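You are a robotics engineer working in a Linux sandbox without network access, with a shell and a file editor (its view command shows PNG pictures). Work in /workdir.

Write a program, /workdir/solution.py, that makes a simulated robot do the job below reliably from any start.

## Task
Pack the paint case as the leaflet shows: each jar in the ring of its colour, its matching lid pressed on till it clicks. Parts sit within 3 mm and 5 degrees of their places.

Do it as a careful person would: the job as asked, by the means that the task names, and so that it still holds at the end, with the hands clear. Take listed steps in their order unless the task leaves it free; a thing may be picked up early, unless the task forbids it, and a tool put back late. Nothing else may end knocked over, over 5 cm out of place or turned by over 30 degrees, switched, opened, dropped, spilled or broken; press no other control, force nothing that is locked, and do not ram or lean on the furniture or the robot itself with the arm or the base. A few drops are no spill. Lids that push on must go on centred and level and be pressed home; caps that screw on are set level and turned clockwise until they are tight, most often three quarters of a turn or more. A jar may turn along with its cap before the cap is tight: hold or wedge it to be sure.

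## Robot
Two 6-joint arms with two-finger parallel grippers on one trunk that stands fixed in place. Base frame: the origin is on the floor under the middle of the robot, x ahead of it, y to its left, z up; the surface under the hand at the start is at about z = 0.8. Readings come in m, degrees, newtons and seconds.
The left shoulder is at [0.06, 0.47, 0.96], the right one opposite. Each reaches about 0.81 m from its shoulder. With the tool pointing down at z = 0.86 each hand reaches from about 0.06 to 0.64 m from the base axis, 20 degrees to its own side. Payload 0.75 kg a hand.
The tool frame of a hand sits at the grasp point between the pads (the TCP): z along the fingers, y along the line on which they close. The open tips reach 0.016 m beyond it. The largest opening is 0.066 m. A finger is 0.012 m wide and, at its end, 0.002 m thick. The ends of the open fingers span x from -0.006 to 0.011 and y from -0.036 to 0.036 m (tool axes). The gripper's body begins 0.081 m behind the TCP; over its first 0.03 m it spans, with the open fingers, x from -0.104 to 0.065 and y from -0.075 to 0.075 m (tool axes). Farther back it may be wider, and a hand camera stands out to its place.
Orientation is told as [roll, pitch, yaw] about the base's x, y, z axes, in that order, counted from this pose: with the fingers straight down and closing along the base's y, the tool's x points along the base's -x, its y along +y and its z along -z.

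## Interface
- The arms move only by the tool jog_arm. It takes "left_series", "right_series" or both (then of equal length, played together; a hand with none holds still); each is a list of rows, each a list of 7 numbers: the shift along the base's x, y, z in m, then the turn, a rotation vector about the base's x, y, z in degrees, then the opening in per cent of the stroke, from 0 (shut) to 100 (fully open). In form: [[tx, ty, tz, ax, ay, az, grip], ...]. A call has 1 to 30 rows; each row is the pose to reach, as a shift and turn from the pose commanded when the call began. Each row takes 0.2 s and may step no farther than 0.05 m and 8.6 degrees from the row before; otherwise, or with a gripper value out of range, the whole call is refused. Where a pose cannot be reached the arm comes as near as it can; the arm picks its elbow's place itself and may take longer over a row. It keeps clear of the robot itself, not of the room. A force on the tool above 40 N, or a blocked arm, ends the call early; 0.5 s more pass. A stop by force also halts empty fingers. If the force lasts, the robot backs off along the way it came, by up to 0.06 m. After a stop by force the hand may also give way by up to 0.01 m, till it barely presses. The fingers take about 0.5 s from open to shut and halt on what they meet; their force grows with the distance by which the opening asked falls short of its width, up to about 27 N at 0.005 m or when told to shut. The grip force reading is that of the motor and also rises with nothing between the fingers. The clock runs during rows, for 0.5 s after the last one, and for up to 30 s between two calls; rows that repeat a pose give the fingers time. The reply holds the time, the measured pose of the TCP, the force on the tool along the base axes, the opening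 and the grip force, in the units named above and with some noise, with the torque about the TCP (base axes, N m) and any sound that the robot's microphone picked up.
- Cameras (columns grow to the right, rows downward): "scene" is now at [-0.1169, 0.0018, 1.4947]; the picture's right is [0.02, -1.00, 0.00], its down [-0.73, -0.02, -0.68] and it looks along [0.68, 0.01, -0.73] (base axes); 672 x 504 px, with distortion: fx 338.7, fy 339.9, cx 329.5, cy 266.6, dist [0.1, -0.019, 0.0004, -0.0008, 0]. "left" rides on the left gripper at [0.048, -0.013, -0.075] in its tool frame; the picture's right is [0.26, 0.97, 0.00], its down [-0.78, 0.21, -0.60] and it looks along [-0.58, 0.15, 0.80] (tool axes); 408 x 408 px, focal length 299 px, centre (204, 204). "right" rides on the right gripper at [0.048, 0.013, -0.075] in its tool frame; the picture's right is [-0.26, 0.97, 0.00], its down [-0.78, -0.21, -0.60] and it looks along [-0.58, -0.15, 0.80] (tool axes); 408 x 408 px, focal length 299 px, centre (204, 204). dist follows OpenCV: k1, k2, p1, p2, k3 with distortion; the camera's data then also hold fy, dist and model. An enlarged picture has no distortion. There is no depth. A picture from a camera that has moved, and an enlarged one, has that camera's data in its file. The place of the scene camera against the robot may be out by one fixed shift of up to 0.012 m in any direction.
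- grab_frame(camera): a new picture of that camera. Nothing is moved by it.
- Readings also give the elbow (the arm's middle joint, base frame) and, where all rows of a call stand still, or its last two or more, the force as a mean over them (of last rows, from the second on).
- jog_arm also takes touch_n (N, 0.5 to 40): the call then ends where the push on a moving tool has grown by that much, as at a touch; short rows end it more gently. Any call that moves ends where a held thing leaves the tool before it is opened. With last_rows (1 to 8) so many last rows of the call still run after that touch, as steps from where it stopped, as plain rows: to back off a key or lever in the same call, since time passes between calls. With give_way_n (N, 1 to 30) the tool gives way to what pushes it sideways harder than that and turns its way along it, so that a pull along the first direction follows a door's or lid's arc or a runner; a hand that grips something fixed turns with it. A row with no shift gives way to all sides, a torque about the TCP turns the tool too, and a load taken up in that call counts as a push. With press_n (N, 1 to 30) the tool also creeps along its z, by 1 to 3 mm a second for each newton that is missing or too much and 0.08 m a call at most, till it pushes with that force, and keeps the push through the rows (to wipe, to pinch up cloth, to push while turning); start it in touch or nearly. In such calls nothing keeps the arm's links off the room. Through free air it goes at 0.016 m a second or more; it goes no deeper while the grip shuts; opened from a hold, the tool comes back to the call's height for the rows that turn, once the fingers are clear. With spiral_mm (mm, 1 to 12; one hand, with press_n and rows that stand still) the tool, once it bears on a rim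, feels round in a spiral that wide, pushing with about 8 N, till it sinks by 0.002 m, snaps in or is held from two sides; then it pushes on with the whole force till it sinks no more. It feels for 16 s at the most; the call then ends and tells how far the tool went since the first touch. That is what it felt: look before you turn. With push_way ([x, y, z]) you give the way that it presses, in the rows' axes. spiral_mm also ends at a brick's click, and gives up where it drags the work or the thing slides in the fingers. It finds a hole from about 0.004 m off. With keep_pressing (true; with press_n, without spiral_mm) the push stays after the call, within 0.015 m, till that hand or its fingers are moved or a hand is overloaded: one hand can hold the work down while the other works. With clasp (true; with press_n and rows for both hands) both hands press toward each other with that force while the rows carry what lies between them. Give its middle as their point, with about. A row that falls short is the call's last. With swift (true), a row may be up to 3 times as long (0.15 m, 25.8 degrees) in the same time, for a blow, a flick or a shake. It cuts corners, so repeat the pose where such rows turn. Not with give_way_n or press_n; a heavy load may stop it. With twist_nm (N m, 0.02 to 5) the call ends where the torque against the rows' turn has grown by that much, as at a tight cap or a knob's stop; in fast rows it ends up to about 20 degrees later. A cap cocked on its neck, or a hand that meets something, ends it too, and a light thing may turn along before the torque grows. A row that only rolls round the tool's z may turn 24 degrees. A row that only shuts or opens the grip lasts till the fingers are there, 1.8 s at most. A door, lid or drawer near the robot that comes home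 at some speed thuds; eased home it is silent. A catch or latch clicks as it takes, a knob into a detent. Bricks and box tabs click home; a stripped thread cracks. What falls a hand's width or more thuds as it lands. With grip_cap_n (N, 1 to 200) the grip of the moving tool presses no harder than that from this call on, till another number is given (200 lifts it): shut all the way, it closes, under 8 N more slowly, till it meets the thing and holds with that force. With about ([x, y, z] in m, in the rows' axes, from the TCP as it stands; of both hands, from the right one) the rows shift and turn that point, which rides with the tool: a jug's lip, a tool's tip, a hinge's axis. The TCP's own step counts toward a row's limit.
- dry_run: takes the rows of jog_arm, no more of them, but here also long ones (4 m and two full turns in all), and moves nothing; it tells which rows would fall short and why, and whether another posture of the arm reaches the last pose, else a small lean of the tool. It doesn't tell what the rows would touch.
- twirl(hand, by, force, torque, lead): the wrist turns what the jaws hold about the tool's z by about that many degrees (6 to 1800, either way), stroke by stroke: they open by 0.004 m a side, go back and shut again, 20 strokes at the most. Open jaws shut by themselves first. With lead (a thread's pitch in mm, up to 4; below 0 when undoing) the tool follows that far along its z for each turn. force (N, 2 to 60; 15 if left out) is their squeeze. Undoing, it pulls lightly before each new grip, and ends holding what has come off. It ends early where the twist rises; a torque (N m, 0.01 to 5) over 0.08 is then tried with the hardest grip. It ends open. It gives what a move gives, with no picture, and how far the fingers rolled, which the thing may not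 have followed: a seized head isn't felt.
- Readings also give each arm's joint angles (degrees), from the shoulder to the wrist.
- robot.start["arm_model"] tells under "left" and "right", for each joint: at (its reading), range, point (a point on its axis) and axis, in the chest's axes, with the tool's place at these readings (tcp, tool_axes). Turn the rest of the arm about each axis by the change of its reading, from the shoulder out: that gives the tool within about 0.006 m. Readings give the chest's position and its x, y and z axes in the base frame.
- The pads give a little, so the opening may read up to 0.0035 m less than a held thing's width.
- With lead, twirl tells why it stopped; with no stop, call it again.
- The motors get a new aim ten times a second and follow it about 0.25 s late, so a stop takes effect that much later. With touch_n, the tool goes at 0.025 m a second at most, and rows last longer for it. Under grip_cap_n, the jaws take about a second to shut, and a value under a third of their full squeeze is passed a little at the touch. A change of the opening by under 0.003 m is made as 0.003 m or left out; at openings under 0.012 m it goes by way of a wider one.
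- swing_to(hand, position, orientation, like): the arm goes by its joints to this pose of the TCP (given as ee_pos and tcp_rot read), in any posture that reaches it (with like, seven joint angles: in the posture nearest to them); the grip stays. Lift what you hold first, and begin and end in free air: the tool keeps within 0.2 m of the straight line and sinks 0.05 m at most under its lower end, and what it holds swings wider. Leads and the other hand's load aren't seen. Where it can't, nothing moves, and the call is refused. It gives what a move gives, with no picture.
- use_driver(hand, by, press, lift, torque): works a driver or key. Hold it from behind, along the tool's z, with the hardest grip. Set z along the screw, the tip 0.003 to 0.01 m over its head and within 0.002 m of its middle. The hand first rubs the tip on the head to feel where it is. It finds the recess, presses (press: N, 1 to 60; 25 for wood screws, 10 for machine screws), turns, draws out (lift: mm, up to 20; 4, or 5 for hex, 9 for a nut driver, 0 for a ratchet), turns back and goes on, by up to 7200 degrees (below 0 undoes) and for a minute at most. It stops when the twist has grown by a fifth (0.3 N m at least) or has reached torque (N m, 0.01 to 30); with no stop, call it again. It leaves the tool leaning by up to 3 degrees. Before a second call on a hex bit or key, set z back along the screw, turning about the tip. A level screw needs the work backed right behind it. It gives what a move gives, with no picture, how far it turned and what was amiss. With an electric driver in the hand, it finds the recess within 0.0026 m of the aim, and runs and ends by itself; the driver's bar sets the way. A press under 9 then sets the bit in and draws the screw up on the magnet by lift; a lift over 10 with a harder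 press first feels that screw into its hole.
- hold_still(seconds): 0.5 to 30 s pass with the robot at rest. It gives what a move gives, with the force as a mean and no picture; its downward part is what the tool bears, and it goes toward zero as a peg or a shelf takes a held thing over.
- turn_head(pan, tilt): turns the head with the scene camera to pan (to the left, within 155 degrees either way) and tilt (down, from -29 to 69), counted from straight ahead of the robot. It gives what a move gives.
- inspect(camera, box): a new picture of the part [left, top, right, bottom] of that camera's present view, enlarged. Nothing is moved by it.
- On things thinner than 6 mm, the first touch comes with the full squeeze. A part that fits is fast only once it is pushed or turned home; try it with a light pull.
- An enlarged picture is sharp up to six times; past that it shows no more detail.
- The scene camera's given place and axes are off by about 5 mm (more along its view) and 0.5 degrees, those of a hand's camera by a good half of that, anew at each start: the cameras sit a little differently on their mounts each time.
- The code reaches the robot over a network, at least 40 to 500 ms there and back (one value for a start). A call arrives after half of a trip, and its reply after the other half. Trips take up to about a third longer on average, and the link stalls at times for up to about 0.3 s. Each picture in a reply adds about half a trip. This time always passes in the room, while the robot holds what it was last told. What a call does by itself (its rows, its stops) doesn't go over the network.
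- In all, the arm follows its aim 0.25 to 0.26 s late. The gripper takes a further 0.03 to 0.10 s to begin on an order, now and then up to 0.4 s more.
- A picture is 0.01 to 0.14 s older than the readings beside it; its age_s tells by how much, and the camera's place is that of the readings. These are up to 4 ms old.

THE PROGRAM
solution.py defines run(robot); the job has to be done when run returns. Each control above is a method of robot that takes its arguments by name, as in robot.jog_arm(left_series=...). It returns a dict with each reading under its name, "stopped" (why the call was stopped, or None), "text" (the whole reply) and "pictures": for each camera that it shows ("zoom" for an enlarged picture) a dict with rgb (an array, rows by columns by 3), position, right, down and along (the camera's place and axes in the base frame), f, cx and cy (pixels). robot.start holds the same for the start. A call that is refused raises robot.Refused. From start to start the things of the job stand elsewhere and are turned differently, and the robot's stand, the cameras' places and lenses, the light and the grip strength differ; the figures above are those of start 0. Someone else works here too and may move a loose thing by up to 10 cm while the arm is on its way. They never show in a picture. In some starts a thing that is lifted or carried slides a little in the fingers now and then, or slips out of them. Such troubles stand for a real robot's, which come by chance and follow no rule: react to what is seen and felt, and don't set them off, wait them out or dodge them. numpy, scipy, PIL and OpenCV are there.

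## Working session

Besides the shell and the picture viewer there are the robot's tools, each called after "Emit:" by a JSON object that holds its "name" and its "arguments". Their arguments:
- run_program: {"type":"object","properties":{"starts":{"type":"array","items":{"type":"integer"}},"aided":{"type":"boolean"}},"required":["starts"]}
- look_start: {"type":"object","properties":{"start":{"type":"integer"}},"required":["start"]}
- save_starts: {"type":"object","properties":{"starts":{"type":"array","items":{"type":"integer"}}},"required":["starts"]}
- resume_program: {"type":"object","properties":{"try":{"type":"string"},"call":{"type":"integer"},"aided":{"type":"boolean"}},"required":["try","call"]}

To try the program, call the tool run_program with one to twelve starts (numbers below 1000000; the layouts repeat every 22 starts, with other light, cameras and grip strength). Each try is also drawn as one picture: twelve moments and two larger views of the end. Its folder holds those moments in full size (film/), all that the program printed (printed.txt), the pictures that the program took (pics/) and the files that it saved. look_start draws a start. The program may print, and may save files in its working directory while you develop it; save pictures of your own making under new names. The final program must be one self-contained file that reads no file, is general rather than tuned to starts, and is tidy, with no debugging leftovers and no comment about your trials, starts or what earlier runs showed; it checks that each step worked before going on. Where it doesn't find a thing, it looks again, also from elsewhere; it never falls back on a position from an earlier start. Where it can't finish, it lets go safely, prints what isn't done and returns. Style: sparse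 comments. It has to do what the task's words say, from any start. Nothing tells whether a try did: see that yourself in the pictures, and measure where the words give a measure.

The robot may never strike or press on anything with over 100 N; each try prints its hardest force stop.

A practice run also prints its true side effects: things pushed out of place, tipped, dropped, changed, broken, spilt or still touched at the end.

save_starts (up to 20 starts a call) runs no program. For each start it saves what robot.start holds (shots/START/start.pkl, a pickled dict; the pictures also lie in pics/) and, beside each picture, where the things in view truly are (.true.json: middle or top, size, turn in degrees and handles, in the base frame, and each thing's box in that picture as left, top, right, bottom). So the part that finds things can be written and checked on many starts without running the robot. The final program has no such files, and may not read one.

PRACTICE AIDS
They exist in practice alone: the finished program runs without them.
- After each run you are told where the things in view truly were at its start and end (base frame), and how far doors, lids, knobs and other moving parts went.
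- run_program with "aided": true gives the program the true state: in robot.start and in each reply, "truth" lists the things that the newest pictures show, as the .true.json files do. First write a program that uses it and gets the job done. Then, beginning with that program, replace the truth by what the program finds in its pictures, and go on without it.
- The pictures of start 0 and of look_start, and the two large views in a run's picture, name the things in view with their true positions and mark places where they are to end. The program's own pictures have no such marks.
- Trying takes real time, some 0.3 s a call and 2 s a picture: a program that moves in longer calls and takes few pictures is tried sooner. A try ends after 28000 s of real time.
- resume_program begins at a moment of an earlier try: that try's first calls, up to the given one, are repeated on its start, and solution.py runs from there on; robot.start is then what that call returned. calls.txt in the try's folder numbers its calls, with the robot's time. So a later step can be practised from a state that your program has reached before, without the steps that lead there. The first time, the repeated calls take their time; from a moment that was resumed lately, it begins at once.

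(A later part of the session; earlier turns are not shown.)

View /workdir/runs/021_start4/film.png

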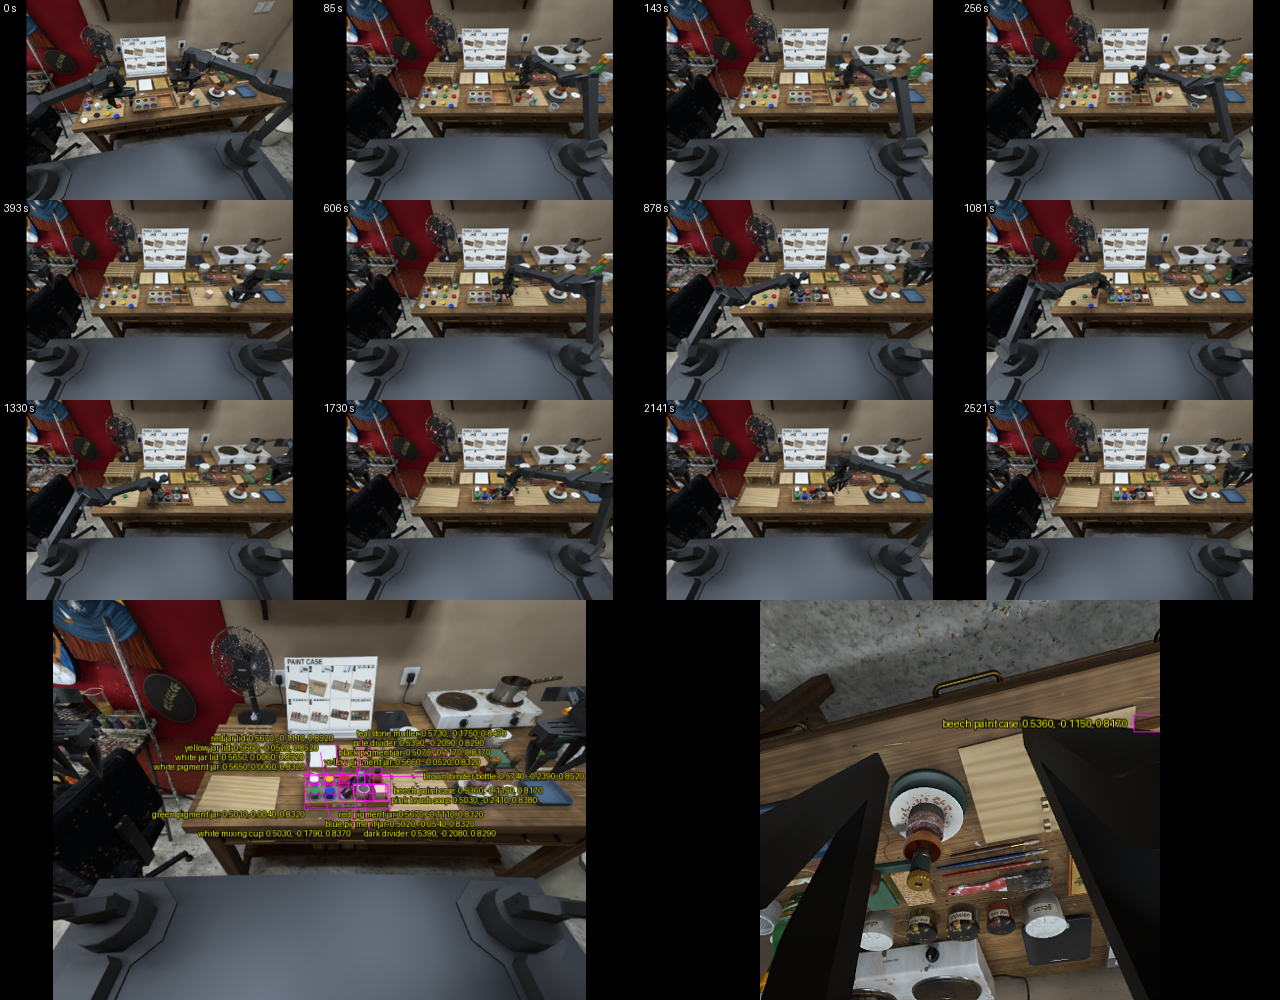

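```bash
cd /workdir && cat src/f_arm.py src/h_plan.py src/e_belief.py
```

```text
# ---------------------------------------------------------------- arms

DOWN = np.diag([-1.0, 1.0, -1.0])
RANGES = np.array([(-175, 175), (-104, 70), (2, 178), (-175, 175), (-105, 126), (-175, 175)]) * DEG
UPPER, FORE, WRIST = np.hypot(.06, .3), .3, .1997
CROOK = np.arctan2(.06, .3)
STRETCH = .597
OPEN = .066
STIFFNESS = np.array([43, 265, 227, 22, 37, 10])
FLEX = spread(.4 * MM, .2 * DEG)


def pointing(yaw, lean=0.0):
    return rz(yaw) @ ry(-lean) @ DOWN


def chain(side, q):
    """The frames of the six joints and the tool's."""
    steps = ((rz(side * q[0]), (.06, -.47 * side, .96)), (ry(q[1]), (0, 0, 0)), (ry(q[2]), (.06, 0, .3)),
             (rz(side * q[3]), (0, 0, FORE)), (ry(q[4]), (0, 0, 0)), (rz(side * q[5]), (0, 0, 0)),
             (None, (0, 0, WRIST)))
    return list(itertools.accumulate((pose(*step) for step in steps), np.matmul))


def solve(side, T):
    """Joint angles for tool poses, elbow up and wrist bent down, and the span from shoulder to wrist."""
    R = T[..., :3, :3]
    x, y, h = np.moveaxis(T[..., :3, 3] - WRIST * R[..., 2] - (.06, -.47 * side, .96), -1, 0)
    waist, span = np.arctan2(y, x), np.sqrt(x ** 2 + y ** 2 + h ** 2)
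    reach = np.minimum(span, STRETCH + .006)
    bend = np.arccos(np.clip((reach ** 2 - UPPER ** 2 - FORE ** 2) / (2 * UPPER * FORE), -1, 1))
    upper = np.arccos(np.clip(h / reach, -1, 1)) - np.arctan2(FORE * np.sin(bend), UPPER + FORE * np.cos(bend))
    cw, sw, cp, sp = np.cos(waist), np.sin(waist), np.cos(upper + bend), np.sin(upper + bend)
    back = np.stack([cw * cp, sw * cp, -sp, -sw, cw, 0 * cw, cw * sp, sw * sp, cp], -1).reshape(R.shape)
    M = back @ R
    return np.stack([side * waist, upper - CROOK, bend + CROOK, side * np.arctan2(M[..., 1, 2], M[..., 0, 2]),
                     np.arccos(np.clip(M[..., 2, 2], -1, 1)), side * np.arctan2(M[..., 2, 1], -M[..., 2, 0])], -1), span


class Arm:
    """One arm. Joint angles are as read; poses are where the tool is believed truly to be."""

    def __init__(self, robot, name, belief):
        self.robot, self.name, self.belief = robot, name, belief
        self.side = -1 if name == 'left' else 1
        self.base = Part(belief, np.eye(4), spread(1 * MM, .1 * DEG))
        self.errors = Part(belief, np.eye(4), spread(1.5 * DEG, 1.5 * DEG))
        self.flex = Part(belief, np.eye(4), FLEX)
        self.q, self.width, self.grip = None, OPEN, OPEN
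        self.load, self.hold, self.clicked = None, None, False
        self.read(robot.start)
        self.given_mount = inv(chain(self.side, self.q)[-1]) @ camera_pose(robot.start['pictures'][name])
        self.mount = Part(belief, self.given_mount, spread(np.array([2, 2, 4]) * MM, .3 * DEG))
        self.band = np.array([.1, .7, .45, .25, .18, .07]) * DEG
        self.slack, self.aim = np.zeros(6), self.q

    def read(self, reply):
        roll, pitch, yaw = np.array(reply[self.name + '_tcp_rot']) * DEG
        self.width = reply[self.name + '_width']
        self.clicked |= any(sound in reply.get('text', '') for sound in ('snap', 'click'))
        self.note(pose(rz(yaw) @ ry(pitch) @ rx(roll) @ DOWN, reply[self.name + '_ee_pos']))

    def note(self, reading):
        q = solve(self.side, reading)[0]
        if self.q is not None:
            moved = np.linalg.norm(q - self.q) / DEG
            keep = np.exp(-moved / 40)
            self.flex.value = twist(untwist(self.flex.value) * keep)
            self.flex.fade(keep, FLEX * (1 - keep ** 2))
            self.errors.loosen(.008 * DEG * moved ** .5, .008 * DEG * moved ** .5)
        self.q = q

    def links(self, q):
        return [self.base.value @ F for F in chain(self.side, q + untwist(self.errors.value))]

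    def at(self, q):
        return self.links(q)[-1] @ self.flex.value

    @property
    def pose(self):
        return self.at(self.q)

    def frame(self):
        *joints, T = self.links(self.q)
        J = self.base.after(self.belief.origin())[1]
        axes = np.array([F[:3, 1] if i in (1, 2, 4) else F[:3, 2] * self.side for i, F in enumerate(joints)])
        J[:, self.errors.span] = np.c_[np.cross([F[:3, 3] for F in joints], axes), axes].T
        return self.flex.after((T, J))

    def solve(self, T):
        q, span = solve(self.side, inv(self.base.value) @ T @ inv(self.flex.value))
        return q - untwist(self.errors.value), span

    def line(self, A, B, step):
        n = int(np.ceil(max(gap(A, B)[0] / step, gap(A, B)[1] / (200 * step), 1)))
        return list(self.solve(np.array([between(A, B, (k + 1) / n) for k in range(n)]))[0])

    def jog(self, aims):
        """Commands joint angles, a row each; returns the reply of the last call made."""
        reply = None
        for first in range(0, len(aims), 30):
            start, rows = chain(self.side, self.aim)[-1], []
            for q in aims[first:first + 30]:
                T = chain(self.side, q)[-1]
                rows.append(np.r_[T[:3, 3] - start[:3, 3], rotvec(T[:3, :3] @ start[:3, :3].T) / DEG,
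                                  np.clip(100 * self.grip / OPEN, 0, 100)].tolist())
            reply = self.robot.jog_arm(**{self.name + '_series': rows})
            self.aim = q
            self.read(reply)
            if reply['stopped']:
                self.anchor(0 * self.slack)
                break
        return reply

    def anchor(self, slack):
        self.slack, self.aim = slack, self.q + slack

    def follow(self, path, free=True):
        """Leads the joints along a path, each ahead by its friction. In free air, a miss is put down to the aim."""
        aims, last = [], self.aim - self.slack
        before = self.aim
        for q in path:
            self.slack = np.clip(self.slack + 8 * (q - last), -self.band, self.band)
            shift, turn = gap(*(chain(self.side, a)[-1] for a in (before, q + self.slack)))
            n = int(np.ceil(max(shift / .042, turn / (7.5 * DEG), 1)))
            aims += [before + (q + self.slack - before) * (k + 1) / n for k in range(n)]
            last, before = q, aims[-1]
        reply = self.jog(aims)
        if reply['stopped']:
            raise Trouble(f'the {self.name} arm was stopped: {reply["stopped"]}')
        if free:
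            self.anchor(self.slack)
        return reply

    def straight(self, T, step=10 * MM, free=True):
        return self.follow(self.line(self.at(self.aim - self.slack), T, step), free)

    def run_up(self, T, way, length):
        """A path to a pose along a way, which draws back first so that each joint arrives from a known side."""
        start = shifted(T, -way * length)
        first, q = self.solve(start)[0], self.solve(T)[0]
        sign = np.where(q - first + [0, .1 * DEG, 0, 0, 0, 0] < 0, -1, 1)
        back = first - sign * np.array([.3, .25, .3, .6, .6, .6]) * DEG
        return [back, back, first] + self.line(start, T, max(2.5 * MM, length / 6))

    def give(self, force):
        """How far the joints' aims must lead for the tool to press straight down with this force."""
        J = self.frame()[1][:, self.errors.span]
        torque = -force * (J[:3] + np.cross(J[3:].T, carry(self.pose, PINCH)).T)[2]
        return torque / STIFFNESS + np.clip(4 * torque / STIFFNESS, -self.band, self.band)

    def squeeze(self, width):
        self.grip = np.clip(width, 0, OPEN)
        return self.jog([self.aim] * 2)

    def screens(self, own):
        """The shapes by which the arm hides things, from its own camera or from another."""
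        links, T = self.links(self.q), self.pose
        bones = [pose(aligning(UP, unit(links[i + 1][:3, 3] - links[i][:3, 3])), links[i][:3, 3]) for i in (1, 2)]
        return [(finger_shape(self.width), T, -.8 * MM)] + (
            [] if own else [(HAND_SHAPE, T, -3 * MM)] + [(LINK_SHAPE, B, 0) for B in bones])


# ---------------------------------------------------------------- planning

NEVER, CROWDED, RELAY = 1e3, 6, 3
TAKE, LET_GO = 6 * MM, 4 * MM
LEANS = np.array([0] + [sign * a for a in (8, 16, 24, 32, 40, 48, 56, 70, 80, 90, 100, 112) for sign in (1, -1)]) * DEG


class Terrain:
    """The heights of what stands on the table, widened by three margins."""
    CELL, CORNER, CELLS = 2 * MM, np.array([0, -.9]), np.array([480, 900])

    def __init__(self, clouds):
        z = np.zeros(self.CELLS, np.float32)
        for X in clouds:
            np.maximum.at(z, self.cell(X), X[:, 2])
        self.tight, self.wide, self.far = (
            cv2.dilate(z, cv2.getStructuringElement(cv2.MORPH_ELLIPSE if n > 3 else cv2.MORPH_RECT, (n, n)))
            for n in (3, 9, 25))

    def cell(self, X):
        return tuple(np.moveaxis(np.clip(((X[..., :2] - self.CORNER) / self.CELL).astype(int), 0, self.CELLS - 1), -1, 0))

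    def shortfall(self, X):
        """How much higher these points would have to be to clear all that stands near them."""
        return (np.maximum(self.far[self.cell(X)], TABLE + .03) - X[..., 2]).max()

    def cost(self, T, width, ground):
        """How badly the gripper crowds things at these poses."""
        P = hand_points(width)
        X = P @ T[:, :3, :3].transpose(0, 2, 1) + T[:, None, :3, 3]
        cell, z, body = self.cell(X), X[..., 2], P[:, 2] < -.065
        hard = np.where(body, self.wide[cell] + 3 * MM, self.tight[cell]) - z
        soft = np.where(body, self.far[cell] + 12 * MM, self.wide[cell] + 2 * MM) - z
        low = (ground + np.where(body, 12 * MM, 1 * MM) - z).max(1)
        return (ramp(soft.max(1), 0, 10 * MM) * 1.5 + ramp(low, -1.5 * MM, 0) * .3 + (low > 0) * NEVER
                + (hard.max(1) > 0) * (CROWDED + 1000 * hard.max(1)))


def strain(arm, T):
    """How awkward these tool poses are for an arm."""
    q, span = arm.solve(T)
    inside = ((q > RANGES[:, 0] + 5 * DEG) & (q < RANGES[:, 1] - 5 * DEG)).all(-1)
    ok = inside & (span < STRETCH - .002) & (span > .22) & (q[..., 4] > 10 * DEG) & (abs(q[..., 3]) < 130 * DEG)
    lean = np.arccos(np.clip(-T[..., 2, 2], -1, 1))
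    return (NEVER * ~ok + 1.5 * ramp(span, .545, STRETCH) ** 2 + 2 * ramp(q[..., 4], 35 * DEG, 10 * DEG) ** 2
            + .3 * (q[..., 5] / np.pi) ** 2 + (q[..., 5] / np.pi) ** 8 + .4 * (lean / (30 * DEG)) ** 2)


def backed(T, distance):
    return shifted(T, -T[..., :3, 2] * distance)


def spins(thing):
    n = thing.turns or 36
    return np.array([pose(rz(2 * np.pi * k / n)) for k in range(n)])


def levelled(thing, B):
    """A round thing's pose, turned about its axis so that its y lies level."""
    return B if thing.turns or tilt(B) < DEG else B @ pose(rz(heading(B[2])))


def ground_under(thing, B):
    """How high the wood beside a resting thing may be: one that leans does so on a board's edge."""
    return carry(B, thing.shape.cloud)[:, 2].min() + (BOARD - MM if tilt(B) > 7 * DEG else 0)


class Grasp:
    """A way to hold a thing, but for a turn about the thing's axis."""

    def __init__(self, along, height, width, penalty, lean):
        R = pointing(0, lean)
        self.tool = pose(R, np.array([along, 0, height]) * MM - R @ PINCH)
        self.width = width * MM
        self.cost = penalty + .3 * min(abs(lean) / (30 * DEG), 2) ** 2


def ease(arm, T, opening, terrain, ground):
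    """The cost of bringing the gripper to each of these poses."""
    cost = np.maximum(strain(arm, T), strain(arm, raised(backed(T, 25 * MM), 20 * MM)) - .5) + 3 * T[..., 2, 1] ** 2
    ok = cost < NEVER
    if ok.any():
        cost[ok] += terrain.cost(T[ok], min(opening, OPEN), ground)
    return cost


def rate(arm, thing, B, margin, terrain):
    """The cost of each grasp, in each of its spins, of a thing that rests at B; and the tool's poses."""
    tools = levelled(thing, B) @ spins(thing) @ np.array([g.tool for g in thing.grips])[:, None]
    widths, costs = np.array([g.width for g in thing.grips]), np.zeros(tools.shape[:2])
    for width in set(widths):
        costs[widths == width] = ease(arm, tools[widths == width], width + 2 * margin, terrain, ground_under(thing, B))
    return costs, tools


class Route:
    """The cheapest way for a thing to the first of some stops; at the others it may be set down and taken anew."""

    def __init__(self, arms, thing, stops, terrain):
        self.arms, self.thing, self.stops, self.terrain = arms, thing, stops, terrain
        self.own = np.array([g.cost for g in thing.grips])
        rates = np.array([[rate(arm, thing, B, LET_GO, terrain)[0].min(1) for arm in arms] for B, _ in stops])
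        tolls = np.array([toll for _, toll in stops])
        self.resting = np.where(np.arange(len(stops)) == 0, 0, np.inf)
        for _ in range(4):
            self.held = (rates + self.resting[:, None, None]).min(0)
            self.resting[1:] = (tolls + (rates + self.own + self.held).min((1, 2)))[1:]

    def start(self):
        """The cost of the whole way from where the thing rests, the arm that takes it and the grasp's number."""
        total = self.own + self.held + [rate(arm, self.thing, self.thing.pose, TAKE, self.terrain)[0].min(1)
                                        for arm in self.arms]
        a, g = np.unravel_index(total.argmin(), total.shape)
        return total.min(), self.arms[a], g

    def next_stop(self, arm):
        """For the thing as it is held: the cost of the rest of the way, the stop's number and the spin."""
        thing = self.thing
        total = np.array([value + ease(arm, B @ spins(thing) @ inv(thing.value), arm.width + 2 * LET_GO,
                                       self.terrain, ground_under(thing, B) - 1.5 * MM)
                          for (B, _), value in zip(self.stops, self.resting)])
        stop, spin = np.unravel_index(total.argmin(), total.shape)
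        return total.min(), stop, spins(thing)[spin]


# ---------------------------------------------------------------- what is believed

class Belief:
    """One Kalman filter over the errors of the cameras, the arms and the things, six numbers each."""
    SIZE = 6 * 32

    def __init__(self):
        self.P = np.zeros((self.SIZE, self.SIZE))
        self.parts = []

    def origin(self):
        return np.eye(4), np.zeros((6, self.SIZE))

    def relate(self, eye, body):
        """The pose of one frame in another, and how its twist depends on the errors."""
        H = adjoint(inv(body[0])) @ (body[1] - eye[1])
        return inv(eye[0]) @ body[0], H, H @ self.P @ H.T + 1e-12 * np.eye(6)

    def learn(self, H, S, d, info, floor):
        blur = np.linalg.inv(np.eye(6) + info @ floor)
        prior = np.linalg.inv(S)
        after = np.linalg.inv(prior + blur @ info)
        K = self.P @ H.T @ prior
        change = K @ after @ blur @ (prior + info) @ d
        self.P -= K @ (S - after) @ K.T
        self.P = (self.P + self.P.T) / 2
        for part in self.parts:
            part.value = part.value @ twist(change[part.span])


class Part:
    """An uncertain pose within a belief. A frame is a pose with its Jacobian."""

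    def __init__(self, belief, value, cov):
        self.belief, self.span = belief, slice(6 * len(belief.parts), 6 * len(belief.parts) + 6)
        belief.parts.append(self)
        self.value = None
        self.reset(value, cov)

    def fade(self, keep, cov):
        P = self.belief.P
        P[self.span] *= keep
        P[:, self.span] *= keep
        P[self.span, self.span] += cov

    def reset(self, value, cov):
        self.value = value
        self.fade(0, cov)

    def loosen(self, shift, turn):
        self.fade(1, spread(shift, turn))

    def after(self, frame):
        T, J = frame[0] @ self.value, frame[1].copy()
        J[:, self.span] += adjoint(T)
        return T, J


class Thing(Part):
    """A loose thing. Its pose is kept relative to its holder: a hand, the case, or nothing."""

    def __init__(self, belief, name, shape, turns=0, grips=()):
        super().__init__(belief, None, np.zeros((6, 6)))
        self.name, self.shape, self.grips, self.turns = name, shape, grips, turns
        self.kind = name.split()[-1] if ' ' in name else 'tool' if grips else name
        self.value, self.holder, self.known = np.eye(4), None, False
        self.checked, self.handled = False, False
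        self.last, self.hints, self.refuted = None, [], []

    def frame(self):
        return self.after(self.holder.frame() if self.holder else self.belief.origin())

    @property
    def pose(self):
        return (self.holder.pose if self.holder else np.eye(4)) @ self.value

    def put(self, T, cov, holder=None):
        self.holder, self.known = holder, True
        self.reset(inv(holder.pose) @ T if holder else T, cov)

    def forget(self, refuted=False):
        self.last, self.hints, self.holder, self.known = self.pose[:2, 3], [], None, False
        if refuted:
            self.refuted.append(self.last)
```

```bash
cd /workdir && cat src/c_models.py src/d_vision.py
```

```text
# The case's frame: x along it toward the compartments, y away from its label; in mm.
RIM, FLOOR, INSERT, GROOVE = 35, 9, 24.5, 3.6
RINGS = {'white': (-120, 32), 'yellow': (-62, 32), 'red': (-4, 32),
         'green': (-120, -32), 'blue': (-62, -32), 'black': (-4, -32)}
BAYS = {'muller': (62, 35), 'bottle': (124, 35), 'cup': (62, -35), 'soap': (124, -35)}
CROSSING = 93


def case_shape():
    s = Shape(2.5 * MM)
    X, Y, Z = np.eye(3)
    for colour, at in RINGS.items():
        s.lathe([(27, INSERT, 'grey', 1, 0), (25, INSERT, colour, 1, 1), (19.2, INSERT, 'any', 0, 0),
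                 (18.6, INSERT)], at, solid=False)
    s.block((-160, -75, 0), (160, 75, FLOOR)).block((-152, -67, 0), (26, 67, INSERT))
    s.block((-160, -75, 0), (-152, 75, RIM)).block((26, -67, 0), (30, 67, RIM)).block((156, -75, 0), (160, 75, RIM))
    for v in (-1, 1):
        s.block((-160, min(71 * v, 75 * v), 0), (160, max(71 * v, 75 * v), RIM))
        s.line((-160, 75 * v, RIM), (160, 75 * v, RIM), Z, Y * v, 'beech')
        s.line((160 * v, -75, RIM), (160 * v, 75, RIM), Z, X * v, 'beech')
        s.line((-152, 67 * v, INSERT), (26, 67 * v, INSERT), Z, -Y * v, 'grey', 'beech', .5, convex=False)
        s.line((-150, 67 * v, RIM), (24, 67 * v, RIM), Z, -Y * v, 'beech')
        s.line((-63 + 89 * v, -65, RIM), (-63 + 89 * v, 65, RIM), Z, -X * v, 'beech')
        for w in (-1, 1):
            s.line((160 * w, 75 * v, 2), (160 * w, 75 * v, RIM), X * w, Y * v, 'beech', weight=.3)
            u0, u1, far = CROSSING + GROOVE * w, CROSSING + 59 * w, 160 if w > 0 else -160
            s.block((min(u0, far), min(67 * v, 71 * v), 0), (max(u0, far), max(67 * v, 71 * v), RIM))
            s.line((u0, 67 * v, RIM), (u1, 67 * v, RIM), Z, -Y * v, 'beech')
            s.line((u0, 67 * v, FLOOR), (u1, 67 * v, FLOOR), Z, -Y * v, 'beech', weight=.5, convex=False)
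            s.line((u0, 67 * v, RIM), (u0, 71 * v, RIM), Z, -X * w, 'beech')
            s.line((u0, 67 * v, FLOOR + 2), (u0, 67 * v, RIM), -Y * v, -X * w, 'beech', weight=.5)
            v0, v1, u2 = GROOVE * v, 67 * v, CROSSING + 63 * w
            s.block((min(u1, u2), min(v0, v1), 0), (max(u1, u2), max(v0, v1), RIM))
            s.line((u1, v0, RIM), (u1, v1, RIM), Z, -X * w, 'beech')
            s.line((u1, v0, FLOOR), (u1, v1, FLOOR), Z, -X * w, 'beech', weight=.5, convex=False)
            s.line((u1, v0, RIM), (u2, v0, RIM), Z, -Y * v, 'beech')
            s.line((u1, v0, FLOOR + 2), (u1, v0, RIM), -X * w, -Y * v, 'beech', weight=.5)
    return s.done()


def divider_shape(length, paint, notch_up):
    s = Shape()
    X, Y, Z = np.eye(3)
    h, notch, face = length / 2, 3.9, 1 if notch_up else -1
    mouth, back = 20 + 20 * face, 20 - 20 * face
    s.block((-notch, -3, min(20, back)), (notch, 3, max(20, back)), paint)
    for u in (-1, 1):
        s.block((min(u * notch, u * h), -3, 0), (max(u * notch, u * h), 3, 40), paint)
        s.line((-h, 3 * u, back), (h, 3 * u, back), -Z * face, Y * u, paint)
        s.line((-notch, 3 * u, 20), (notch, 3 * u, 20), Z * face, Y * u, paint)
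        s.line((u * h, -3, back), (u * h, 3, back), -Z * face, X * u, paint)
        s.line((u * h, -3, mouth), (u * h, 3, mouth), Z * face, X * u, paint)
        s.line((u * notch, -3, mouth), (u * notch, 3, mouth), Z * face, -X * u, paint)
        for v in (-1, 1):
            s.line((u * notch, 3 * v, mouth), (u * h, 3 * v, mouth), Z * face, Y * v, paint)
            s.line((u * h, 3 * v, 0), (u * h, 3 * v, 40), X * u, Y * v, paint, weight=.4)
            s.line((u * notch, 3 * v, 20), (u * notch, 3 * v, mouth), -X * u, Y * v, paint, weight=.4)
    return s.done()


def jar_shape(c):
    return Shape().lathe([(0, 0, c, 1, 0), (17, 0, c, .3, 0), (17.9, 1, c, .4, 0), (17.9, 36, c, 1, 0),
                          (16.1, 37.9, 'neck', 1, 1), (16.1, 45.5, 'neck', 1, 0), (15.6, 46, 'neck', 1, 0),
                          (13.7, 46, c, 1, .3 if c == 'white' else 1), (0, 46)]).done()


def lid_shape(c):
    top = 'lemon' if c == 'yellow' else c
    return Shape().lathe([(0, 0, c, 1, 0), (18.9, 0, c, .6, .5), (18.9, 12.4, c, 1, .4), (18.3, 13, top, 1, 0),
                          (0, 13)]).done()


def muller_shape():
    return Shape().lathe([(r, z, 'teal', 1, 0) for r, z in (
        (0, 0), (22.5, 0), (22.5, 10.2), (11, 25.7), (10.9, 49.5), (14.2, 56.5), (14.2, 64.8), (8.4, 72),
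        (0, 72))]).done()


def bottle_shape():
    body = [(0, 0, .5), (20, 0, .3), (21.4, 2, .4), (21.2, 50, 1), (19.9, 54, 1), (15.6, 60, 1), (9, 66, 1)]
    return Shape().lathe([(r, z, 'amber', trust, 0) for r, z, trust in body] + [
        (9, 70, 'black', 1, 0), (10.8, 70, 'black', 1, 1), (10.8, 85.2, 'black', 1, 0), (9.8, 86.2, 'black', 1, 0),
        (0, 86.2)]).done()


def cup_shape():
    return Shape().lathe([(0, 0, 'china', 1, 0), (20.5, 0, 'china', .6, 0), (21.5, 1.5, 'china', .7, 0),
                          (23, 55, 'white', 1, 1), (20, 55, 'any', 1, 1), (19.9, 50)]).done()


def soap_shape():
    return Shape().block((-20.9, -20.9, 0), (20.9, 20.9, 57.5), 'pink', edges=True, bevel=.6).done()


def mill_shape():
    return Shape(4 * MM).lathe([(0, 0, 'pine', 1, 0), (64, 0, 'pine', 1, 0), (64, 12, 'pine', 1, 0),
                                (40, 12.1, 'any', 0, 0), (40, 36, 'any', 0, 0), (57.5, 45, 'white', 1, 0),
                                (33, 45.1, 'any', 0, 0), (32, 80, 'any', 0, 0), (28, 80.1, 'any', 0, 0),
                                (28, 112, 'amber', .5, 0), (16, 112.1, 'any', 0, 0), (16, 170, 'any', 0, 0),
                                (0, 170)]).done()


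def rack_shape():
    s = Shape(5 * MM)
    for k in range(6):
        s.block((-119, -97 + 34.5 * k, 90), (119, -75.5 + 34.5 * k, 100), 'birch', edges=True)
    for u in (-112, 98):
        s.block((u, -97, 0), (u + 14, 97, 90), 'birch', edges=True)
    return s.done()


# A finger in the tool's frame, y counted from its pad: rows of z, least and most x, least and most y.
FINGER = np.array([(16, -1.2, 8.6, 0, 1.7), (-35, -19.5, 19.5, 4, 23.5)])
KNUCKLE = np.array([(-37, -18, 20, 5, 24), (-45, -20, 26, 6, 28), (-56, -21, 27, 6, 29), (-80, -21, 20, 6, 29)])
HAND = [((-32, -75, -104), (34, 75, -79)), ((34, -26, -98), (66, 26, -70)), ((-112, -24, -140), (-55, 24, -86)),
        ((-55, -26, -215), (34, 26, -104))]
PINCH, FINGERTIP = np.array([3.7, 0, 11]) * MM, np.array([3.7, 0, 16]) * MM


def corners(rows, side, width):
    return np.array([(x, side * (width / MM / 2 + y), z) for z, *rest in rows for x in rest[:2] for y in rest[2:]])


def finger_shape(width):
    s = Shape()
    for side in (-1, 1):
        s.hull(corners(FINGER, side, width)).hull(corners(KNUCKLE, side, width))
        b, d, a, c, B, D, A, C = corners([FINGER[0], (-35, -19.1, 19.2, 4.8, 22.8)], side, width)
        inward, near, far = np.array([0, -side, 0]), unit(np.cross(A - a, C - a)), unit(np.cross(B - b, D - b))
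        near, far, out = near * np.sign(near[0]), -far * np.sign(far[0]), unit(np.cross(C - c, D - c))
        s.line(c, C, near, out * np.sign(out[1]) * side, 'black').line(b, B, far, inward, 'black')
        s.line(a, b, UP, inward, 'black').line(a, c, UP, near, 'black')
    return s.done()


def solid(boxes):
    s = Shape(6 * MM)
    for lo, hi in boxes:
        s.block(lo, hi, 'black', edges=True)
    return s.done()


HAND_SHAPE = solid(HAND)
LINK_SHAPE = solid([((-35, -35, -20), (35, 35, 320))])


def hand_points(width):
    """Points on the outside of the gripper, the fingertips' first."""
    rows = [FINGER[0] + (FINGER[1] - FINGER[0]) * s for s in (0, .1, .22, .36, .52, .74, 1)] + list(KNUCKLE[1:3])
    rings = [corners([row], side, width) for row in rows for side in (-1, 1)]
    rings += [(ring + ring[[1, 3, 0, 2]]) / 2 for ring in rings[4:]]
    faces = [np.array(list(itertools.product(*(np.linspace(a, b, int((b - a) / 18) + 2) for a, b in zip(lo, hi)))))
             for lo, hi in HAND]
    faces = [f[(f[:, 2] == hi[2]) | ((f[:, 0] == lo[0]) | (f[:, 0] == hi[0])) & (abs(f[:, 1]) == hi[1])]
             for f, (lo, hi) in zip(faces, HAND)]
    return np.vstack(rings + faces) * MM


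# ---------------------------------------------------------------- pictures

def camera_pose(shot):
    U, _, V = np.linalg.svd(np.array([shot['right'], shot['down'], shot['along']], float).T)
    return pose(U @ V, shot['position'])


def sample(image, uv):
    uv = (uv - .5).astype(np.float32)
    flat = uv.reshape(-1, 1, 2) if uv.ndim == 2 else uv
    out = cv2.remap(image, flat, None, cv2.INTER_LINEAR, borderMode=cv2.BORDER_REPLICATE)
    return out[:, 0] if uv.ndim == 2 else out


def developed(rgb, gain):
    """Balanced colours from 0 to about 1. Where warm colours are burnt out, the red that was lost is made good."""
    rgb = (rgb / 255).astype(np.float32)
    red, green, blue = np.moveaxis(rgb, -1, 0)
    red += .35 * np.maximum(green - blue, 0) * ramp(red, .94, .99) * ramp(green, .75, .95)
    return rgb * (gain + (gain.max() - gain) * ramp(rgb.min(2, keepdims=True), .85, .98)).astype(np.float32)


def stitch(shots, gain):
    """Joins pictures of one camera at one scale and one exposure; gives the whole, its focal length and centre."""
    f = float(np.median([s['f'] for s in shots]))
    boxes = np.array([(np.r_[0, 0, s['rgb'].shape[1::-1]] - 2 * [s['cx'], s['cy']]) * f / s['f'] for s in shots])
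    corner = boxes[:, :2].min(0)
    size = tuple(round(v) for v in boxes[:, 2:].max(0) - corner)
    whole, filled = np.zeros(size[::-1] + (3,), np.float32), np.zeros(size[::-1], bool)
    middles = (boxes[:, :2] + boxes[:, 2:]) / 2 - corner
    for i in np.argsort(np.linalg.norm(middles - np.array(size) / 2, axis=1)):
        s, k = shots[i], f / shots[i]['f']
        M = np.c_[np.eye(2) * k, (.5 - np.array([s['cx'], s['cy']])) * k - corner - .5]
        tile = cv2.warpAffine(developed(s['rgb'], gain), M, size)
        area = cv2.warpAffine(np.ones(s['rgb'].shape[:2], np.float32), M, size) > .999
        shared = area & filled
        if shared.sum() > 200:
            tile *= whole[shared].mean() / tile[shared].mean()
        whole[area & ~filled] = tile[area & ~filled]
        filled |= area
    return whole, f, -corner


class Picture:
    """An undistorted picture, made of one shot or more; arm is the arm that carries its camera, if any."""

    def __init__(self, shots, gain, arm=None):
        self.shots, self.arm = shots, arm
        rgb, self.f, self.centre = stitch(shots, gain)
        self.rgb = cv2.GaussianBlur(rgb, (0, 0), .8)
        self.size = np.array(self.rgb.shape[1::-1])
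        self.hsv = cv2.cvtColor(self.rgb, cv2.COLOR_RGB2HSV)
        light = np.sqrt(self.rgb + .03)
        self.dx = cv2.Sobel(light, cv2.CV_32F, 1, 0, scale=1 / 8)
        self.dy = cv2.Sobel(light, cv2.CV_32F, 0, 1, scale=1 / 8)

    def project(self, X):
        return X[..., :2] / np.maximum(X[..., 2:], 1e-3) * self.f + self.centre

    def ray(self, uv):
        d = (np.asarray(uv) - self.centre) / self.f
        return unit(np.concatenate([d, np.ones(d.shape[:-1] + (1,))], -1))

    def holds(self, uv, margin=3):
        return ((uv > margin) & (uv < self.size - margin)).all(-1)

    def colour(self, uv):
        ij = np.clip(uv.astype(int), 0, self.size - 1)
        return self.hsv[ij[..., 1], ij[..., 0]]

    def ridges(self):
        """At half size, how much the picture shows an edge across each of eight directions."""
        maps = []
        for a in np.arange(8) * np.pi / 8:
            c, s = float(np.cos(a)), float(np.sin(a))
            g, askew = ((self.dx * c + self.dy * s) ** 2).sum(2), ((self.dy * c - self.dx * s) ** 2).sum(2)
            m = cv2.dilate(g / (g + .018 ** 2) * (askew < .2 * g), np.ones((3, 3), np.uint8))[::2, ::2]
            maps.append(cv2.GaussianBlur(m, (0, 0), 1.2) - cv2.GaussianBlur(m, (0, 0), 8))
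        return maps

    def blend(self, uv):
        return cv2.cvtColor(sample(self.rgb, uv), cv2.COLOR_RGB2HSV)


class Sight:
    """A shape as one picture should show it. Poses are in the camera's frame."""

    def __init__(self, pic, shape, up, screens=()):
        self.pic, self.shape, self.up, self.screens = pic, shape, up, screens

    def seen(self, T, P):
        X = carry(T, P)
        ok = (X[:, 2] > .02) & self.pic.holds(self.pic.project(X))
        ok[ok] = ~self.shape.hides(P[ok], inv(T)[:3, 3], .4 * MM)
        for shape, S, slack in self.screens:
            back = inv(S)
            ok[ok] = ~shape.hides(carry(back, X[ok]), back[:3, 3], slack)
        return ok

    def outline(self, T, most=500):
        """The edge samples in view, their pixels, and their outward normals in the picture."""
        E = self.shape.edges(inv(T)[:3, 3])
        E = E[self.seen(T, E[:, :3])]
        uv = self.pic.project(carry(T, E[:, :3]))
        along, inward = (self.pic.project(carry(T, E[:, :3] + E[:, k:k + 3] * 1e-4)) - uv for k in (3, 6))
        normal = unit(along[:, ::-1] * [1, -1])
        normal *= np.where((normal * inward).sum(1) > 0, -1, 1)[:, None]
        scale = np.linalg.norm(along, axis=1) * self.shape.pitch / 1e-4
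        E[:, 11] *= np.minimum(scale / 2.5, 1)
        keep = slice(None) if len(E) <= most else np.linspace(0, len(E) - 1, most).astype(int)
        return E[keep], uv[keep], normal[keep]

    def skin(self, T, most=600):
        S = self.shape.patches
        facing = (S[:, 3:6] * unit(inv(T)[:3, 3] - S[:, :3])).sum(1)
        keep = np.flatnonzero(facing > .15)[:most]
        S, facing = S[keep], facing[keep]
        ok = self.seen(T, S[:, :3])
        return self.pic.project(carry(T, S[ok, :3])), S[ok, 6].astype(int), S[ok, 7] * facing[ok]

    def jacobian(self, T, P, normal):
        X = carry(T, P)
        row = np.c_[normal, -(normal * X[:, :2]).sum(1) / X[:, 2]] * self.pic.f / X[:, 2:] @ T[:3, :3]
        return np.c_[row, np.cross(P, row)]

    def candidates(self, T, E, uv, normal, reach):
        """The likeliest edges along each normal: their offsets in pixels and their merit."""
        pic = self.pic
        t = np.arange(-np.ceil(reach) - 1, np.ceil(reach) + 1.1, .5)
        across, along = normal[:, None], normal[:, None, ::-1] * [1, -1]
        pts = uv[:, None] + across * t[:, None]
        dx, dy = (sum(sample(g, pts + along * k) for k in (-1.2, 0, 1.2)) / 3 for g in (pic.dx, pic.dy))
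        slope = dx * across[..., :1] + dy * across[..., 1:]
        g = np.linalg.norm(slope, axis=2)
        askew = np.linalg.norm(dx * along[..., :1] + dy * along[..., 1:], axis=2)
        inside, outside = E[:, 9:10].astype(int), E[:, 10:11].astype(int)
        within, beyond = pic.blend(pts - across * 1.8), pic.blend(pts + across * 1.8)
        fits = np.maximum(likeness(within, inside), likeness(pic.blend(pts - across * 3.5), inside) * .8)
        merit = g ** 2 / (g ** 2 + .012 ** 2) * ramp(askew / (g + 1e-6), .9, .35) * (.3 + .7 * fits)
        merit *= np.where(outside == OUTSIDE, 1 - .3 * likeness(beyond, inside), .3 + .7 * likeness(beyond, outside))
        # Of two faces of one paint, the one that looks upward is the brighter.
        step = (E[:, 12:15] @ T[:3, :3].T @ self.up)[:, None]
        merit *= np.where((inside == outside) & (abs(step) > .4) & (slope.sum(2) * step > 0), .15, 1)
        merit *= .5 + .5 * g / (cv2.dilate(g.astype(np.float32), np.ones((1, 13), np.uint8)) + 1e-6)
        a, b, c = g[:, :-2], g[:, 1:-1], g[:, 2:]
        merit = (merit * pic.holds(pts, 2))[:, 1:-1] * ((b > a) & (b >= c))
        where = t[1:-1] + .25 * (a - c) / np.minimum(a - 2 * b + c, -1e-9)
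        best = np.argsort(-merit, axis=1)[:, :2 + int(reach / 4)]
        merit = np.take_along_axis(merit, best, 1)
        return np.take_along_axis(where, best, 1) * (merit > 0), merit

    def doubt(self, T, cov):
        """How many pixels the shape may lie from where it is expected."""
        P = np.repeat(self.shape.cloud[::40], 2, 0)
        P = P[self.pic.holds(self.pic.project(carry(T, P)), -60) & (carry(T, P)[:, 2] > .02)]
        J = self.jacobian(T, P, np.tile(np.eye(2), (len(P) // 2, 1)))
        return np.sqrt(np.percentile(np.einsum('ni,ij,nj->n', J, cov, J), 80)) if len(P) else 0.0

    def hunt(self, T0, cov):
        """A rough twist of T0 that lays the shape on its colours."""
        rng, pic, S = np.random.default_rng(0), self.pic, self.shape.patches
        S = S[(S[:, 3:6] * unit(inv(T0)[:3, 3] - S[:, :3])).sum(1) > .2][:300]
        paints, index = np.unique(S[:, 6].astype(int), return_inverse=True)
        maps = [likeness(pic.hsv[::2, ::2], paint) for paint in paints]
        maps = [m - np.sqrt(m.mean()) * .5 for m in maps]
        root, doubt = np.linalg.cholesky(cov).T, self.doubt(T0, cov)
        steps = rng.standard_normal((3000, 6)) @ root * 1.3
        for scale in (.4, .25, .15, .08, .04, 0):
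            blurred = np.array([cv2.GaussianBlur(m, (0, 0), .7 + doubt * scale / 3) for m in maps])
            uv = pic.project(carry(T0, S[:, :3] + steps[:, None, :3] + np.cross(steps[:, None, 3:], S[:, :3])))
            ij = np.clip(uv.astype(int), 0, pic.size - 1) // 2
            score = (blurred[index, ij[..., 1], ij[..., 0]] * pic.holds(uv)) @ S[:, 7] / S[:, 7].sum()
            score -= .001 * ((steps @ np.linalg.inv(root)) ** 2).sum(1)
            best = steps[np.argsort(-score)[:20]]
            steps = np.repeat(best, 40, 0) + rng.standard_normal((800, 6)) @ root * scale
        return best[0]

    def fit(self, T0, cov, start=None, widest=22):
        """The twist of T0 that best lays the shape on the picture, its information, and the share confirmed."""
        prior = np.linalg.inv(cov)
        d = np.zeros(6) if start is None else start
        for stage in range(4):
            T = T0 @ twist(d)
            E, uv, normal = self.outline(T, 500 if stage else 260)
            if len(E) < 15:
                return d, np.zeros((6, 6)), 0.0
            J, weight = self.jacobian(T, E[:, :3], normal), E[:, 11]
            doubt = np.sqrt(np.percentile(np.einsum('ni,ij,nj->n', J, cov, J), 80))
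            reach = np.clip(2.7 * doubt + 1, 3, widest) if stage == 0 else (4, 2.5, 2)[stage - 1]
            where, merit = self.candidates(T, E, uv, normal, reach)
            trust = min(1, 24 / weight.sum())
            steps = np.zeros((1, 6))

            def votes(sigma):
                return merit * np.exp(-.5 * ((where - (steps @ J.T)[..., None]) / sigma) ** 2)

            def worth(sigma):
                return (np.log(votes(sigma).sum(2) + .08) @ weight * trust
                        - .5 * np.einsum('ki,ij,kj->k', d + steps, prior, d + steps))

            sigmas = (1.2, .8, .6) if stage == 1 else (.7, .5, .5)
            if stage == 0:
                rng = np.random.default_rng(0)
                steps = rng.standard_normal((int(60 + 25 * reach), 6)) @ np.linalg.cholesky(cov).T
                steps *= np.linspace(0, 1.4, len(steps))[:, None] ** .5
                wide = max(1.2, reach / 5)
                steps = steps[np.argsort(-worth(wide))[:14]]
                sigmas = np.geomspace(wide, 1, 7)
            for sigma in sigmas:
                v = votes(sigma)
                v /= v.sum(2, keepdims=True) + .08
                w = weight * trust / sigma ** 2
                info = np.einsum('kn,ni,nj->kij', v.sum(2) * w, J, J, optimize=True)
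                steps = np.linalg.solve(info + prior, (((v * where).sum(2) * w) @ J - d @ prior)[..., None])[..., 0]
            best = int(np.argmax(worth(sigmas[-1])))
            d = untwist(twist(d) @ twist(steps[best]))
        blur = np.hypot(.25, .12 * MM * self.pic.f / np.linalg.norm(T[:3, 3]))
        share = np.minimum(votes(.9)[0].sum(1) / .5, 1) @ weight / weight.sum()
        return d, info[0] * (.5 / blur) ** 2 * .6, float(share)

    def locate(self, T, cov, far=12):
        """Like fit; if the shape may be more than far pixels off, it is also sought by its colours."""
        doubt = self.doubt(T, cov)
        fits = [self.fit(T, cov)] + ([self.fit(T, cov, self.hunt(T, cov))] if doubt > far else [])
        if doubt > 3:
            fits = [self.fit(T, cov, d, widest=4) for d, _, _ in fits]
        return max(fits, key=lambda f: f[2] * self.painted(T @ twist(f[0])) ** .5)

    def spilt(self, T):
        """The share of the outline beyond which the shape's colour goes on."""
        E, uv, normal = self.outline(T)
        outer = (E[:, 10] == OUTSIDE) & (E[:, 9] != PAINT['any'])
        return likeness(self.pic.colour(uv + 6 * normal), E[:, 9].astype(int)) @ outer / (outer.sum() + 1e-9)

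    def painted(self, T):
        """The share of the skin in view that has its colour."""
        uv, paint, weight = self.skin(T)
        return float(likeness(self.pic.colour(uv), paint) @ weight / (weight.sum() + 1e-9))
```

```bash
cd /workdir && sed -n '/\[86\] fetch/,/\[411\] fetch/p' runs/021_start4/log.txt | cut -c1-170 | grep -v "case share" | head -120
```

```text
[86] fetch muller right cost 0.3 lean 16 pinch [ 0.  0. 58.] tilt 1 stops 1 t=178 clock=174
  [93] grasp muller [ 0.4  -0.81  0.47 -0.33 -0.3   0.26] lean 16 z 0.8093
  [96] deliver muller cost 0.1 stop 0 w 27.3 
  [103] ready muller [-0.23 -0.18 43.36 -0.16 -0.2   0.  ] lean 17
  [104] peck muller 40 ok [-1.7  -1.88 34.25 -0.39  0.36  0.  ]
  [109] sunk muller [-1.73  1.38  1.15  0.07  0.4   0.  ] true@109 [-0.99  1.    0.  ] tilt 0
  [112] sunk muller [ 0.86 -0.13  1.64  0.44 -0.03  0.  ] true@112 [2.01 0.   0.  ] tilt 1
  [115] placed muller [ 2.22 -0.44  1.67  0.46  0.13  0.  ] true@115 [ 2.01  0.   -0.  ] tilt 0
[115] fetch muller right cost 0.3 lean 16 pinch [ 0.  0. 58.] tilt 1 stops 1 t=218 clock=217
  [122] grasp muller [-0.34  0.67  2.03  0.25 -0.17 -0.01] lean 16 z 0.8104
  [125] deliver muller cost 0.1 stop 0 w 27.1 
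  [132] ready muller [ 0.17 -0.9  39.35 -0.09 -0.11  0.  ] lean 16
  [133] peck muller 40 ok [ 0.34 -0.93 36.45 -0.09 -0.11  0.  ]
  [138] sunk muller [ 0.25  1.78  1.59  0.51 -0.11  0.  ] true@138 [ 1.01  2.   -0.  ] tilt 1
  [141] sunk muller [-1.7   0.51  1.99  0.42  0.42  0.  ] true@141 [ 0.01 -0.    1.  ] tilt 3
  [144] sunk muller [-0.07  0.11  2.03  0.41  0.31  0.  ] true@144 [ 1.01 -0.    1.  ] tilt 2
  [147] placed muller [ 1.87 -1.16  1.3   0.89  0.01  0.  ] true@147 [ 2.01 -1.    0.  ] tilt 0
[147] fetch muller right cost 0.3 lean 16 pinch [ 0.  0. 58.] tilt 1 stops 1 t=261 clock=259
  [154] grasp muller [-0.99  0.42 -0.9   0.27  0.18  0.23] lean 16 z 0.8106
  [157] deliver muller cost 0.1 stop 0 w 27.1 
  [164] ready muller [-1.83  0.3  44.56  0.15  0.19  0.  ] lean 16
  [165] peck muller 40 STUCK [ 2.49  1.97 39.84  0.4  -0.21  0.  ]
  [168] ready muller [-0.06 -2.39 39.94 -0.32  0.05  0.  ] lean 16
  [169] peck muller 40 STUCK [-0.25 -0.33 39.37  0.16  0.    0.  ]
  [174] ready muller [-1.3   0.07 42.72 -0.17  0.25  0.  ] lean 16
  [175] peck muller 40 ok [ 1.56  0.33 36.14  0.05 -0.27  0.  ]
  [180] sunk muller [ 0.15  1.71  1.53  0.5  -0.02  0.  ] true@180 [1.01 2.   0.  ] tilt 1
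  [183] sunk muller [-1.75 -1.25  1.77  0.39  0.38  0.  ] true@183 [-0.99 -2.    0.  ] tilt 1
  [188] sunk muller [-0.22  3.47  1.62  0.71  0.03  0.  ] true@188 [1.01 3.   0.  ] tilt 1
  [191] sunk muller [-1.93 -1.14  1.44  0.51  0.03  0.  ] true@191 [-0.99 -2.    0.  ] tilt 1
  [194] sunk muller [-0.29 -2.98  1.91 -0.15  0.32  0.  ] true@194 [ 1.01 -3.    1.  ] tilt 2
  [197] sunk muller [-1.8   1.94  1.88  0.41  0.77  0.  ] true@197 [-0.99  2.    1.  ] tilt 1
  [200] placed muller [-0.47  1.31  0.81  0.13 -0.94  0.  ] true@200 [-0.99  1.   -0.  ] tilt 0
[200] fetch bottle right cost 0.1 lean 8 pinch [ 0.  0. 76.] tilt 1 stops 1 t=328 clock=332
  [207] grasp bottle [-1.12 -2.29 -1.57 -0.72  0.38  0.36] lean 7 z 0.8072
  [210] deliver bottle cost 0.0 stop 0 w 21.1 
  [217] ready bottle [-0.16 -1.   39.46 -0.05 -0.32  0.  ] lean 7
  [218] peck bottle 40 STUCK [-1.7  -1.11 39.25 -0.22  0.18  0.  ]
  [221] ready bottle [-0.25  0.74 46.41  0.22  0.31  0.  ] lean 8
  [222] peck bottle 40 ok [-0.39  0.11 37.96  0.28 -0.03  0.  ]
  [227] sunk bottle [-0.34  0.64  0.16  0.08  0.12  0.  ] true@227 [ 0.01  2.   -0.1 ] tilt 1
  [230] placed bottle [ 0.79  0.68  1.15  0.45 -0.22  0.  ] true@230 [ 0.01  1.   -0.1 ] tilt 0
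[230] fetch cup right cost 0.0 lean 0 pinch [ 0.  0. 48.] tilt 0 stops 1 t=370 clock=377
  [237] grasp cup [-0.75  1.61 -0.74  0.19  0.1   0.01] lean 0 z 0.8011
  [240] deliver cup cost 0.0 stop 0 w 43.9 
  [247] ready cup [-0.7   0.23 43.46  0.15 -0.08  0.  ] lean 1
  [248] peck cup 40 ok [-0.25 -0.3  37.56  0.15 -0.07  0.  ]
  [252] sunk cup [ 1.06 -0.43  1.49  0.    0.14  0.  ] true@252 [ 2.  -0.   0.5] tilt 0
  [256] sunk cup [ 0.97 -1.14  1.37 -0.24 -0.37  0.  ] true@256 [ 1.  -0.   0.5] tilt 0
  [260] sunk cup [-1.95  0.06  1.38  0.11  0.19  0.  ] true@260 [-1.  -0.   0.5] tilt 0
  [264] sunk cup [ 0.58  0.53  1.43  0.27 -0.06  0.  ] true@264 [1.  1.  0.5] tilt 0
  [267] placed cup [ 1.31  0.4   1.08  0.23 -0.06  0.  ] true@267 [1.  1.  0.5] tilt 0
[267] fetch soap right cost 0.0 lean 0 pinch [ 0.  0. 48.] tilt 1 stops 1 t=423 clock=431
  [274] grasp soap [-1.22  0.41  0.03 -0.02 -0.14 -0.05] lean 0 z 0.8085
  [277] deliver soap cost 0.0 stop 0 w 41.4 
  [284] ready soap [ 0.38  0.39 42.6  -0.08 -0.21  0.34] lean 3
  [285] peck soap 40 ok [-0.48 -0.73 36.1  -0.2   0.3   0.02]
  [289] sunk soap [-0.45 -0.64  1.74 -0.12  0.06  0.07] true@289 [-0.   -0.    1.25] tilt 3
  [292] placed soap [ 0.15 -1.05  1.85  1.56  0.49  0.25] true@292 [-1.   -2.    0.25] tilt 0
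  [297] review muller [-0.12  1.13  1.63  0.11 -0.3   0.  ] true@297 [-0.99  1.    0.  ] tilt 0
  [297] review bottle [ 0.32  0.81  0.19 -0.14  0.2   0.  ] true@297 [ 0.01  1.   -0.1 ] tilt 0
  [297] review soap [-0.19 -1.76  0.44  1.46 -0.31  0.03] true@297 [-1.   -2.    0.25] tilt 0
  [297] review cup [ 1.45  0.27  1.23 -0.05 -0.07  0.  ] true@297 [1.  1.  0.5] tilt 0
  [297] review dark divider [ 0.45 -0.42 -0.17 -0.22 -0.37 -0.08] true@297 [-0.21  0.13  0.  ] tilt 0
  [297] review pale divider [ 0.32  0.2   0.11  0.62 -0.03  0.05] true@297 [-0. -0. -0.] tilt 0
[297] fetch soap right cost 0.1 lean 0 pinch [ 0.  0. 48.] tilt 1 stops 1 t=466 clock=484
  [304] grasp soap [-0.59  0.51  0.47  0.05 -0.17  0.15] lean 0 z 0.8097
  [307] deliver soap cost 0.0 stop 0 w 41.4 
  [314] ready soap [ 0.85 -0.56 42.09 -0.32  0.31  0.27] lean 4
  [315] peck soap 40 ok [ 1.32 -0.1  35.3  -0.19 -0.27  0.3 ]
the soap is caught on the way down
  [322] deliver soap cost 0.0 stop 0 w 41.4 
  [329] ready soap [ 0.49  1.87 41.58  0.19 -0.11 -0.09] lean 3
  [330] peck soap 40 ok [ 0.39 -0.47 36.31 -0.01 -0.2  -0.04]
  [335] sunk soap [ 0.88  0.42 -0.06  0.24 -0.12  0.03] true@335 [1.   0.   1.25] tilt 2
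  [338] placed soap [ 1.93 -0.2   0.65  1.49  0.54  0.51] true@338 [ 1.   -1.    0.25] tilt 0
[338] fetch soap right cost 0.1 lean 0 pinch [ 0.  0. 48.] tilt 2 stops 1 t=517 clock=545
  [345] grasp soap [-1.19  0.9   0.36 -0.1   0.19 -0.07] lean 0 z 0.8103
  [348] deliver soap cost 0.0 stop 0 w 41.4 
  [355] ready soap [-0.82 -0.22 42.91 -0.05  0.01  0.22] lean 3
  [356] peck soap 40 ok [ 1.16  0.7  36.8  -0.05  0.02 -0.03]
  [361] sunk soap [-2.03 -0.2   0.63 -0.09  0.7  -0.25] true@361 [-1.    0.    1.25] tilt 2
  [364] sunk soap [ 3.83 -0.04  0.76 -0.17 -0.01 -0.46] true@364 [4.   0.   1.25] tilt 2
  [368] sunk soap [-1.66  1.09  0.21  0.32  0.31 -0.07] true@368 [-1.    1.    1.25] tilt 1
  [372] sunk soap [-1.16 -1.42  0.58  0.21  0.41 -0.06] true@372 [ 0.   -2.    1.25] tilt 2
  [377] sunk soap [ 1.17 -0.3   0.43  0.23  0.1  -0.17] true@377 [ 2.   -1.    1.25] tilt 2
  [380] placed soap [ 2.45 -0.77  0.95  1.53  0.52  0.27] true@380 [ 2.   -1.    0.25] tilt 0
[380] fetch soap right cost 0.1 lean 0 pinch [ 0.  0. 48.] tilt 2 stops 1 t=561 clock=600
  [387] grasp soap [ 0.23 -0.9  -1.05 -0.35 -0.27  0.43] lean 0 z 0.8110
  [390] deliver soap cost 0.0 stop 0 w 41.4 
  [397] ready soap [ 0.4  -0.19 42.96  0.11  0.21 -0.14] lean 2
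  [398] peck soap 40 ok [ 2.07  0.03 35.66  0.22 -0.28  0.1 ]
  [402] sunk soap [ 2.73  0.87  1.36 -0.   -0.42 -0.07] true@402 [3.   1.   1.25] tilt 2
  [405] sunk soap [-0.92 -1.17  1.18 -0.02  0.09 -0.15] true@405 [ 0.   -1.    1.25] tilt 2
  [408] sunk soap [-0.72 -0.98  1.08 -0.03  0.08  0.15] true@408 [ 0.   -1.    1.25] tilt 2
  [411] placed soap [ 0.46 -0.64  1.46  1.33  0.45  0.71] true@411 [ 0.   -1.    0.25] tilt 0
[411] fetch red jar left cost 4.0 lean 48 pinch [ 0.  0. 27.] tilt 0 stops 1 t=596 clock=642
```

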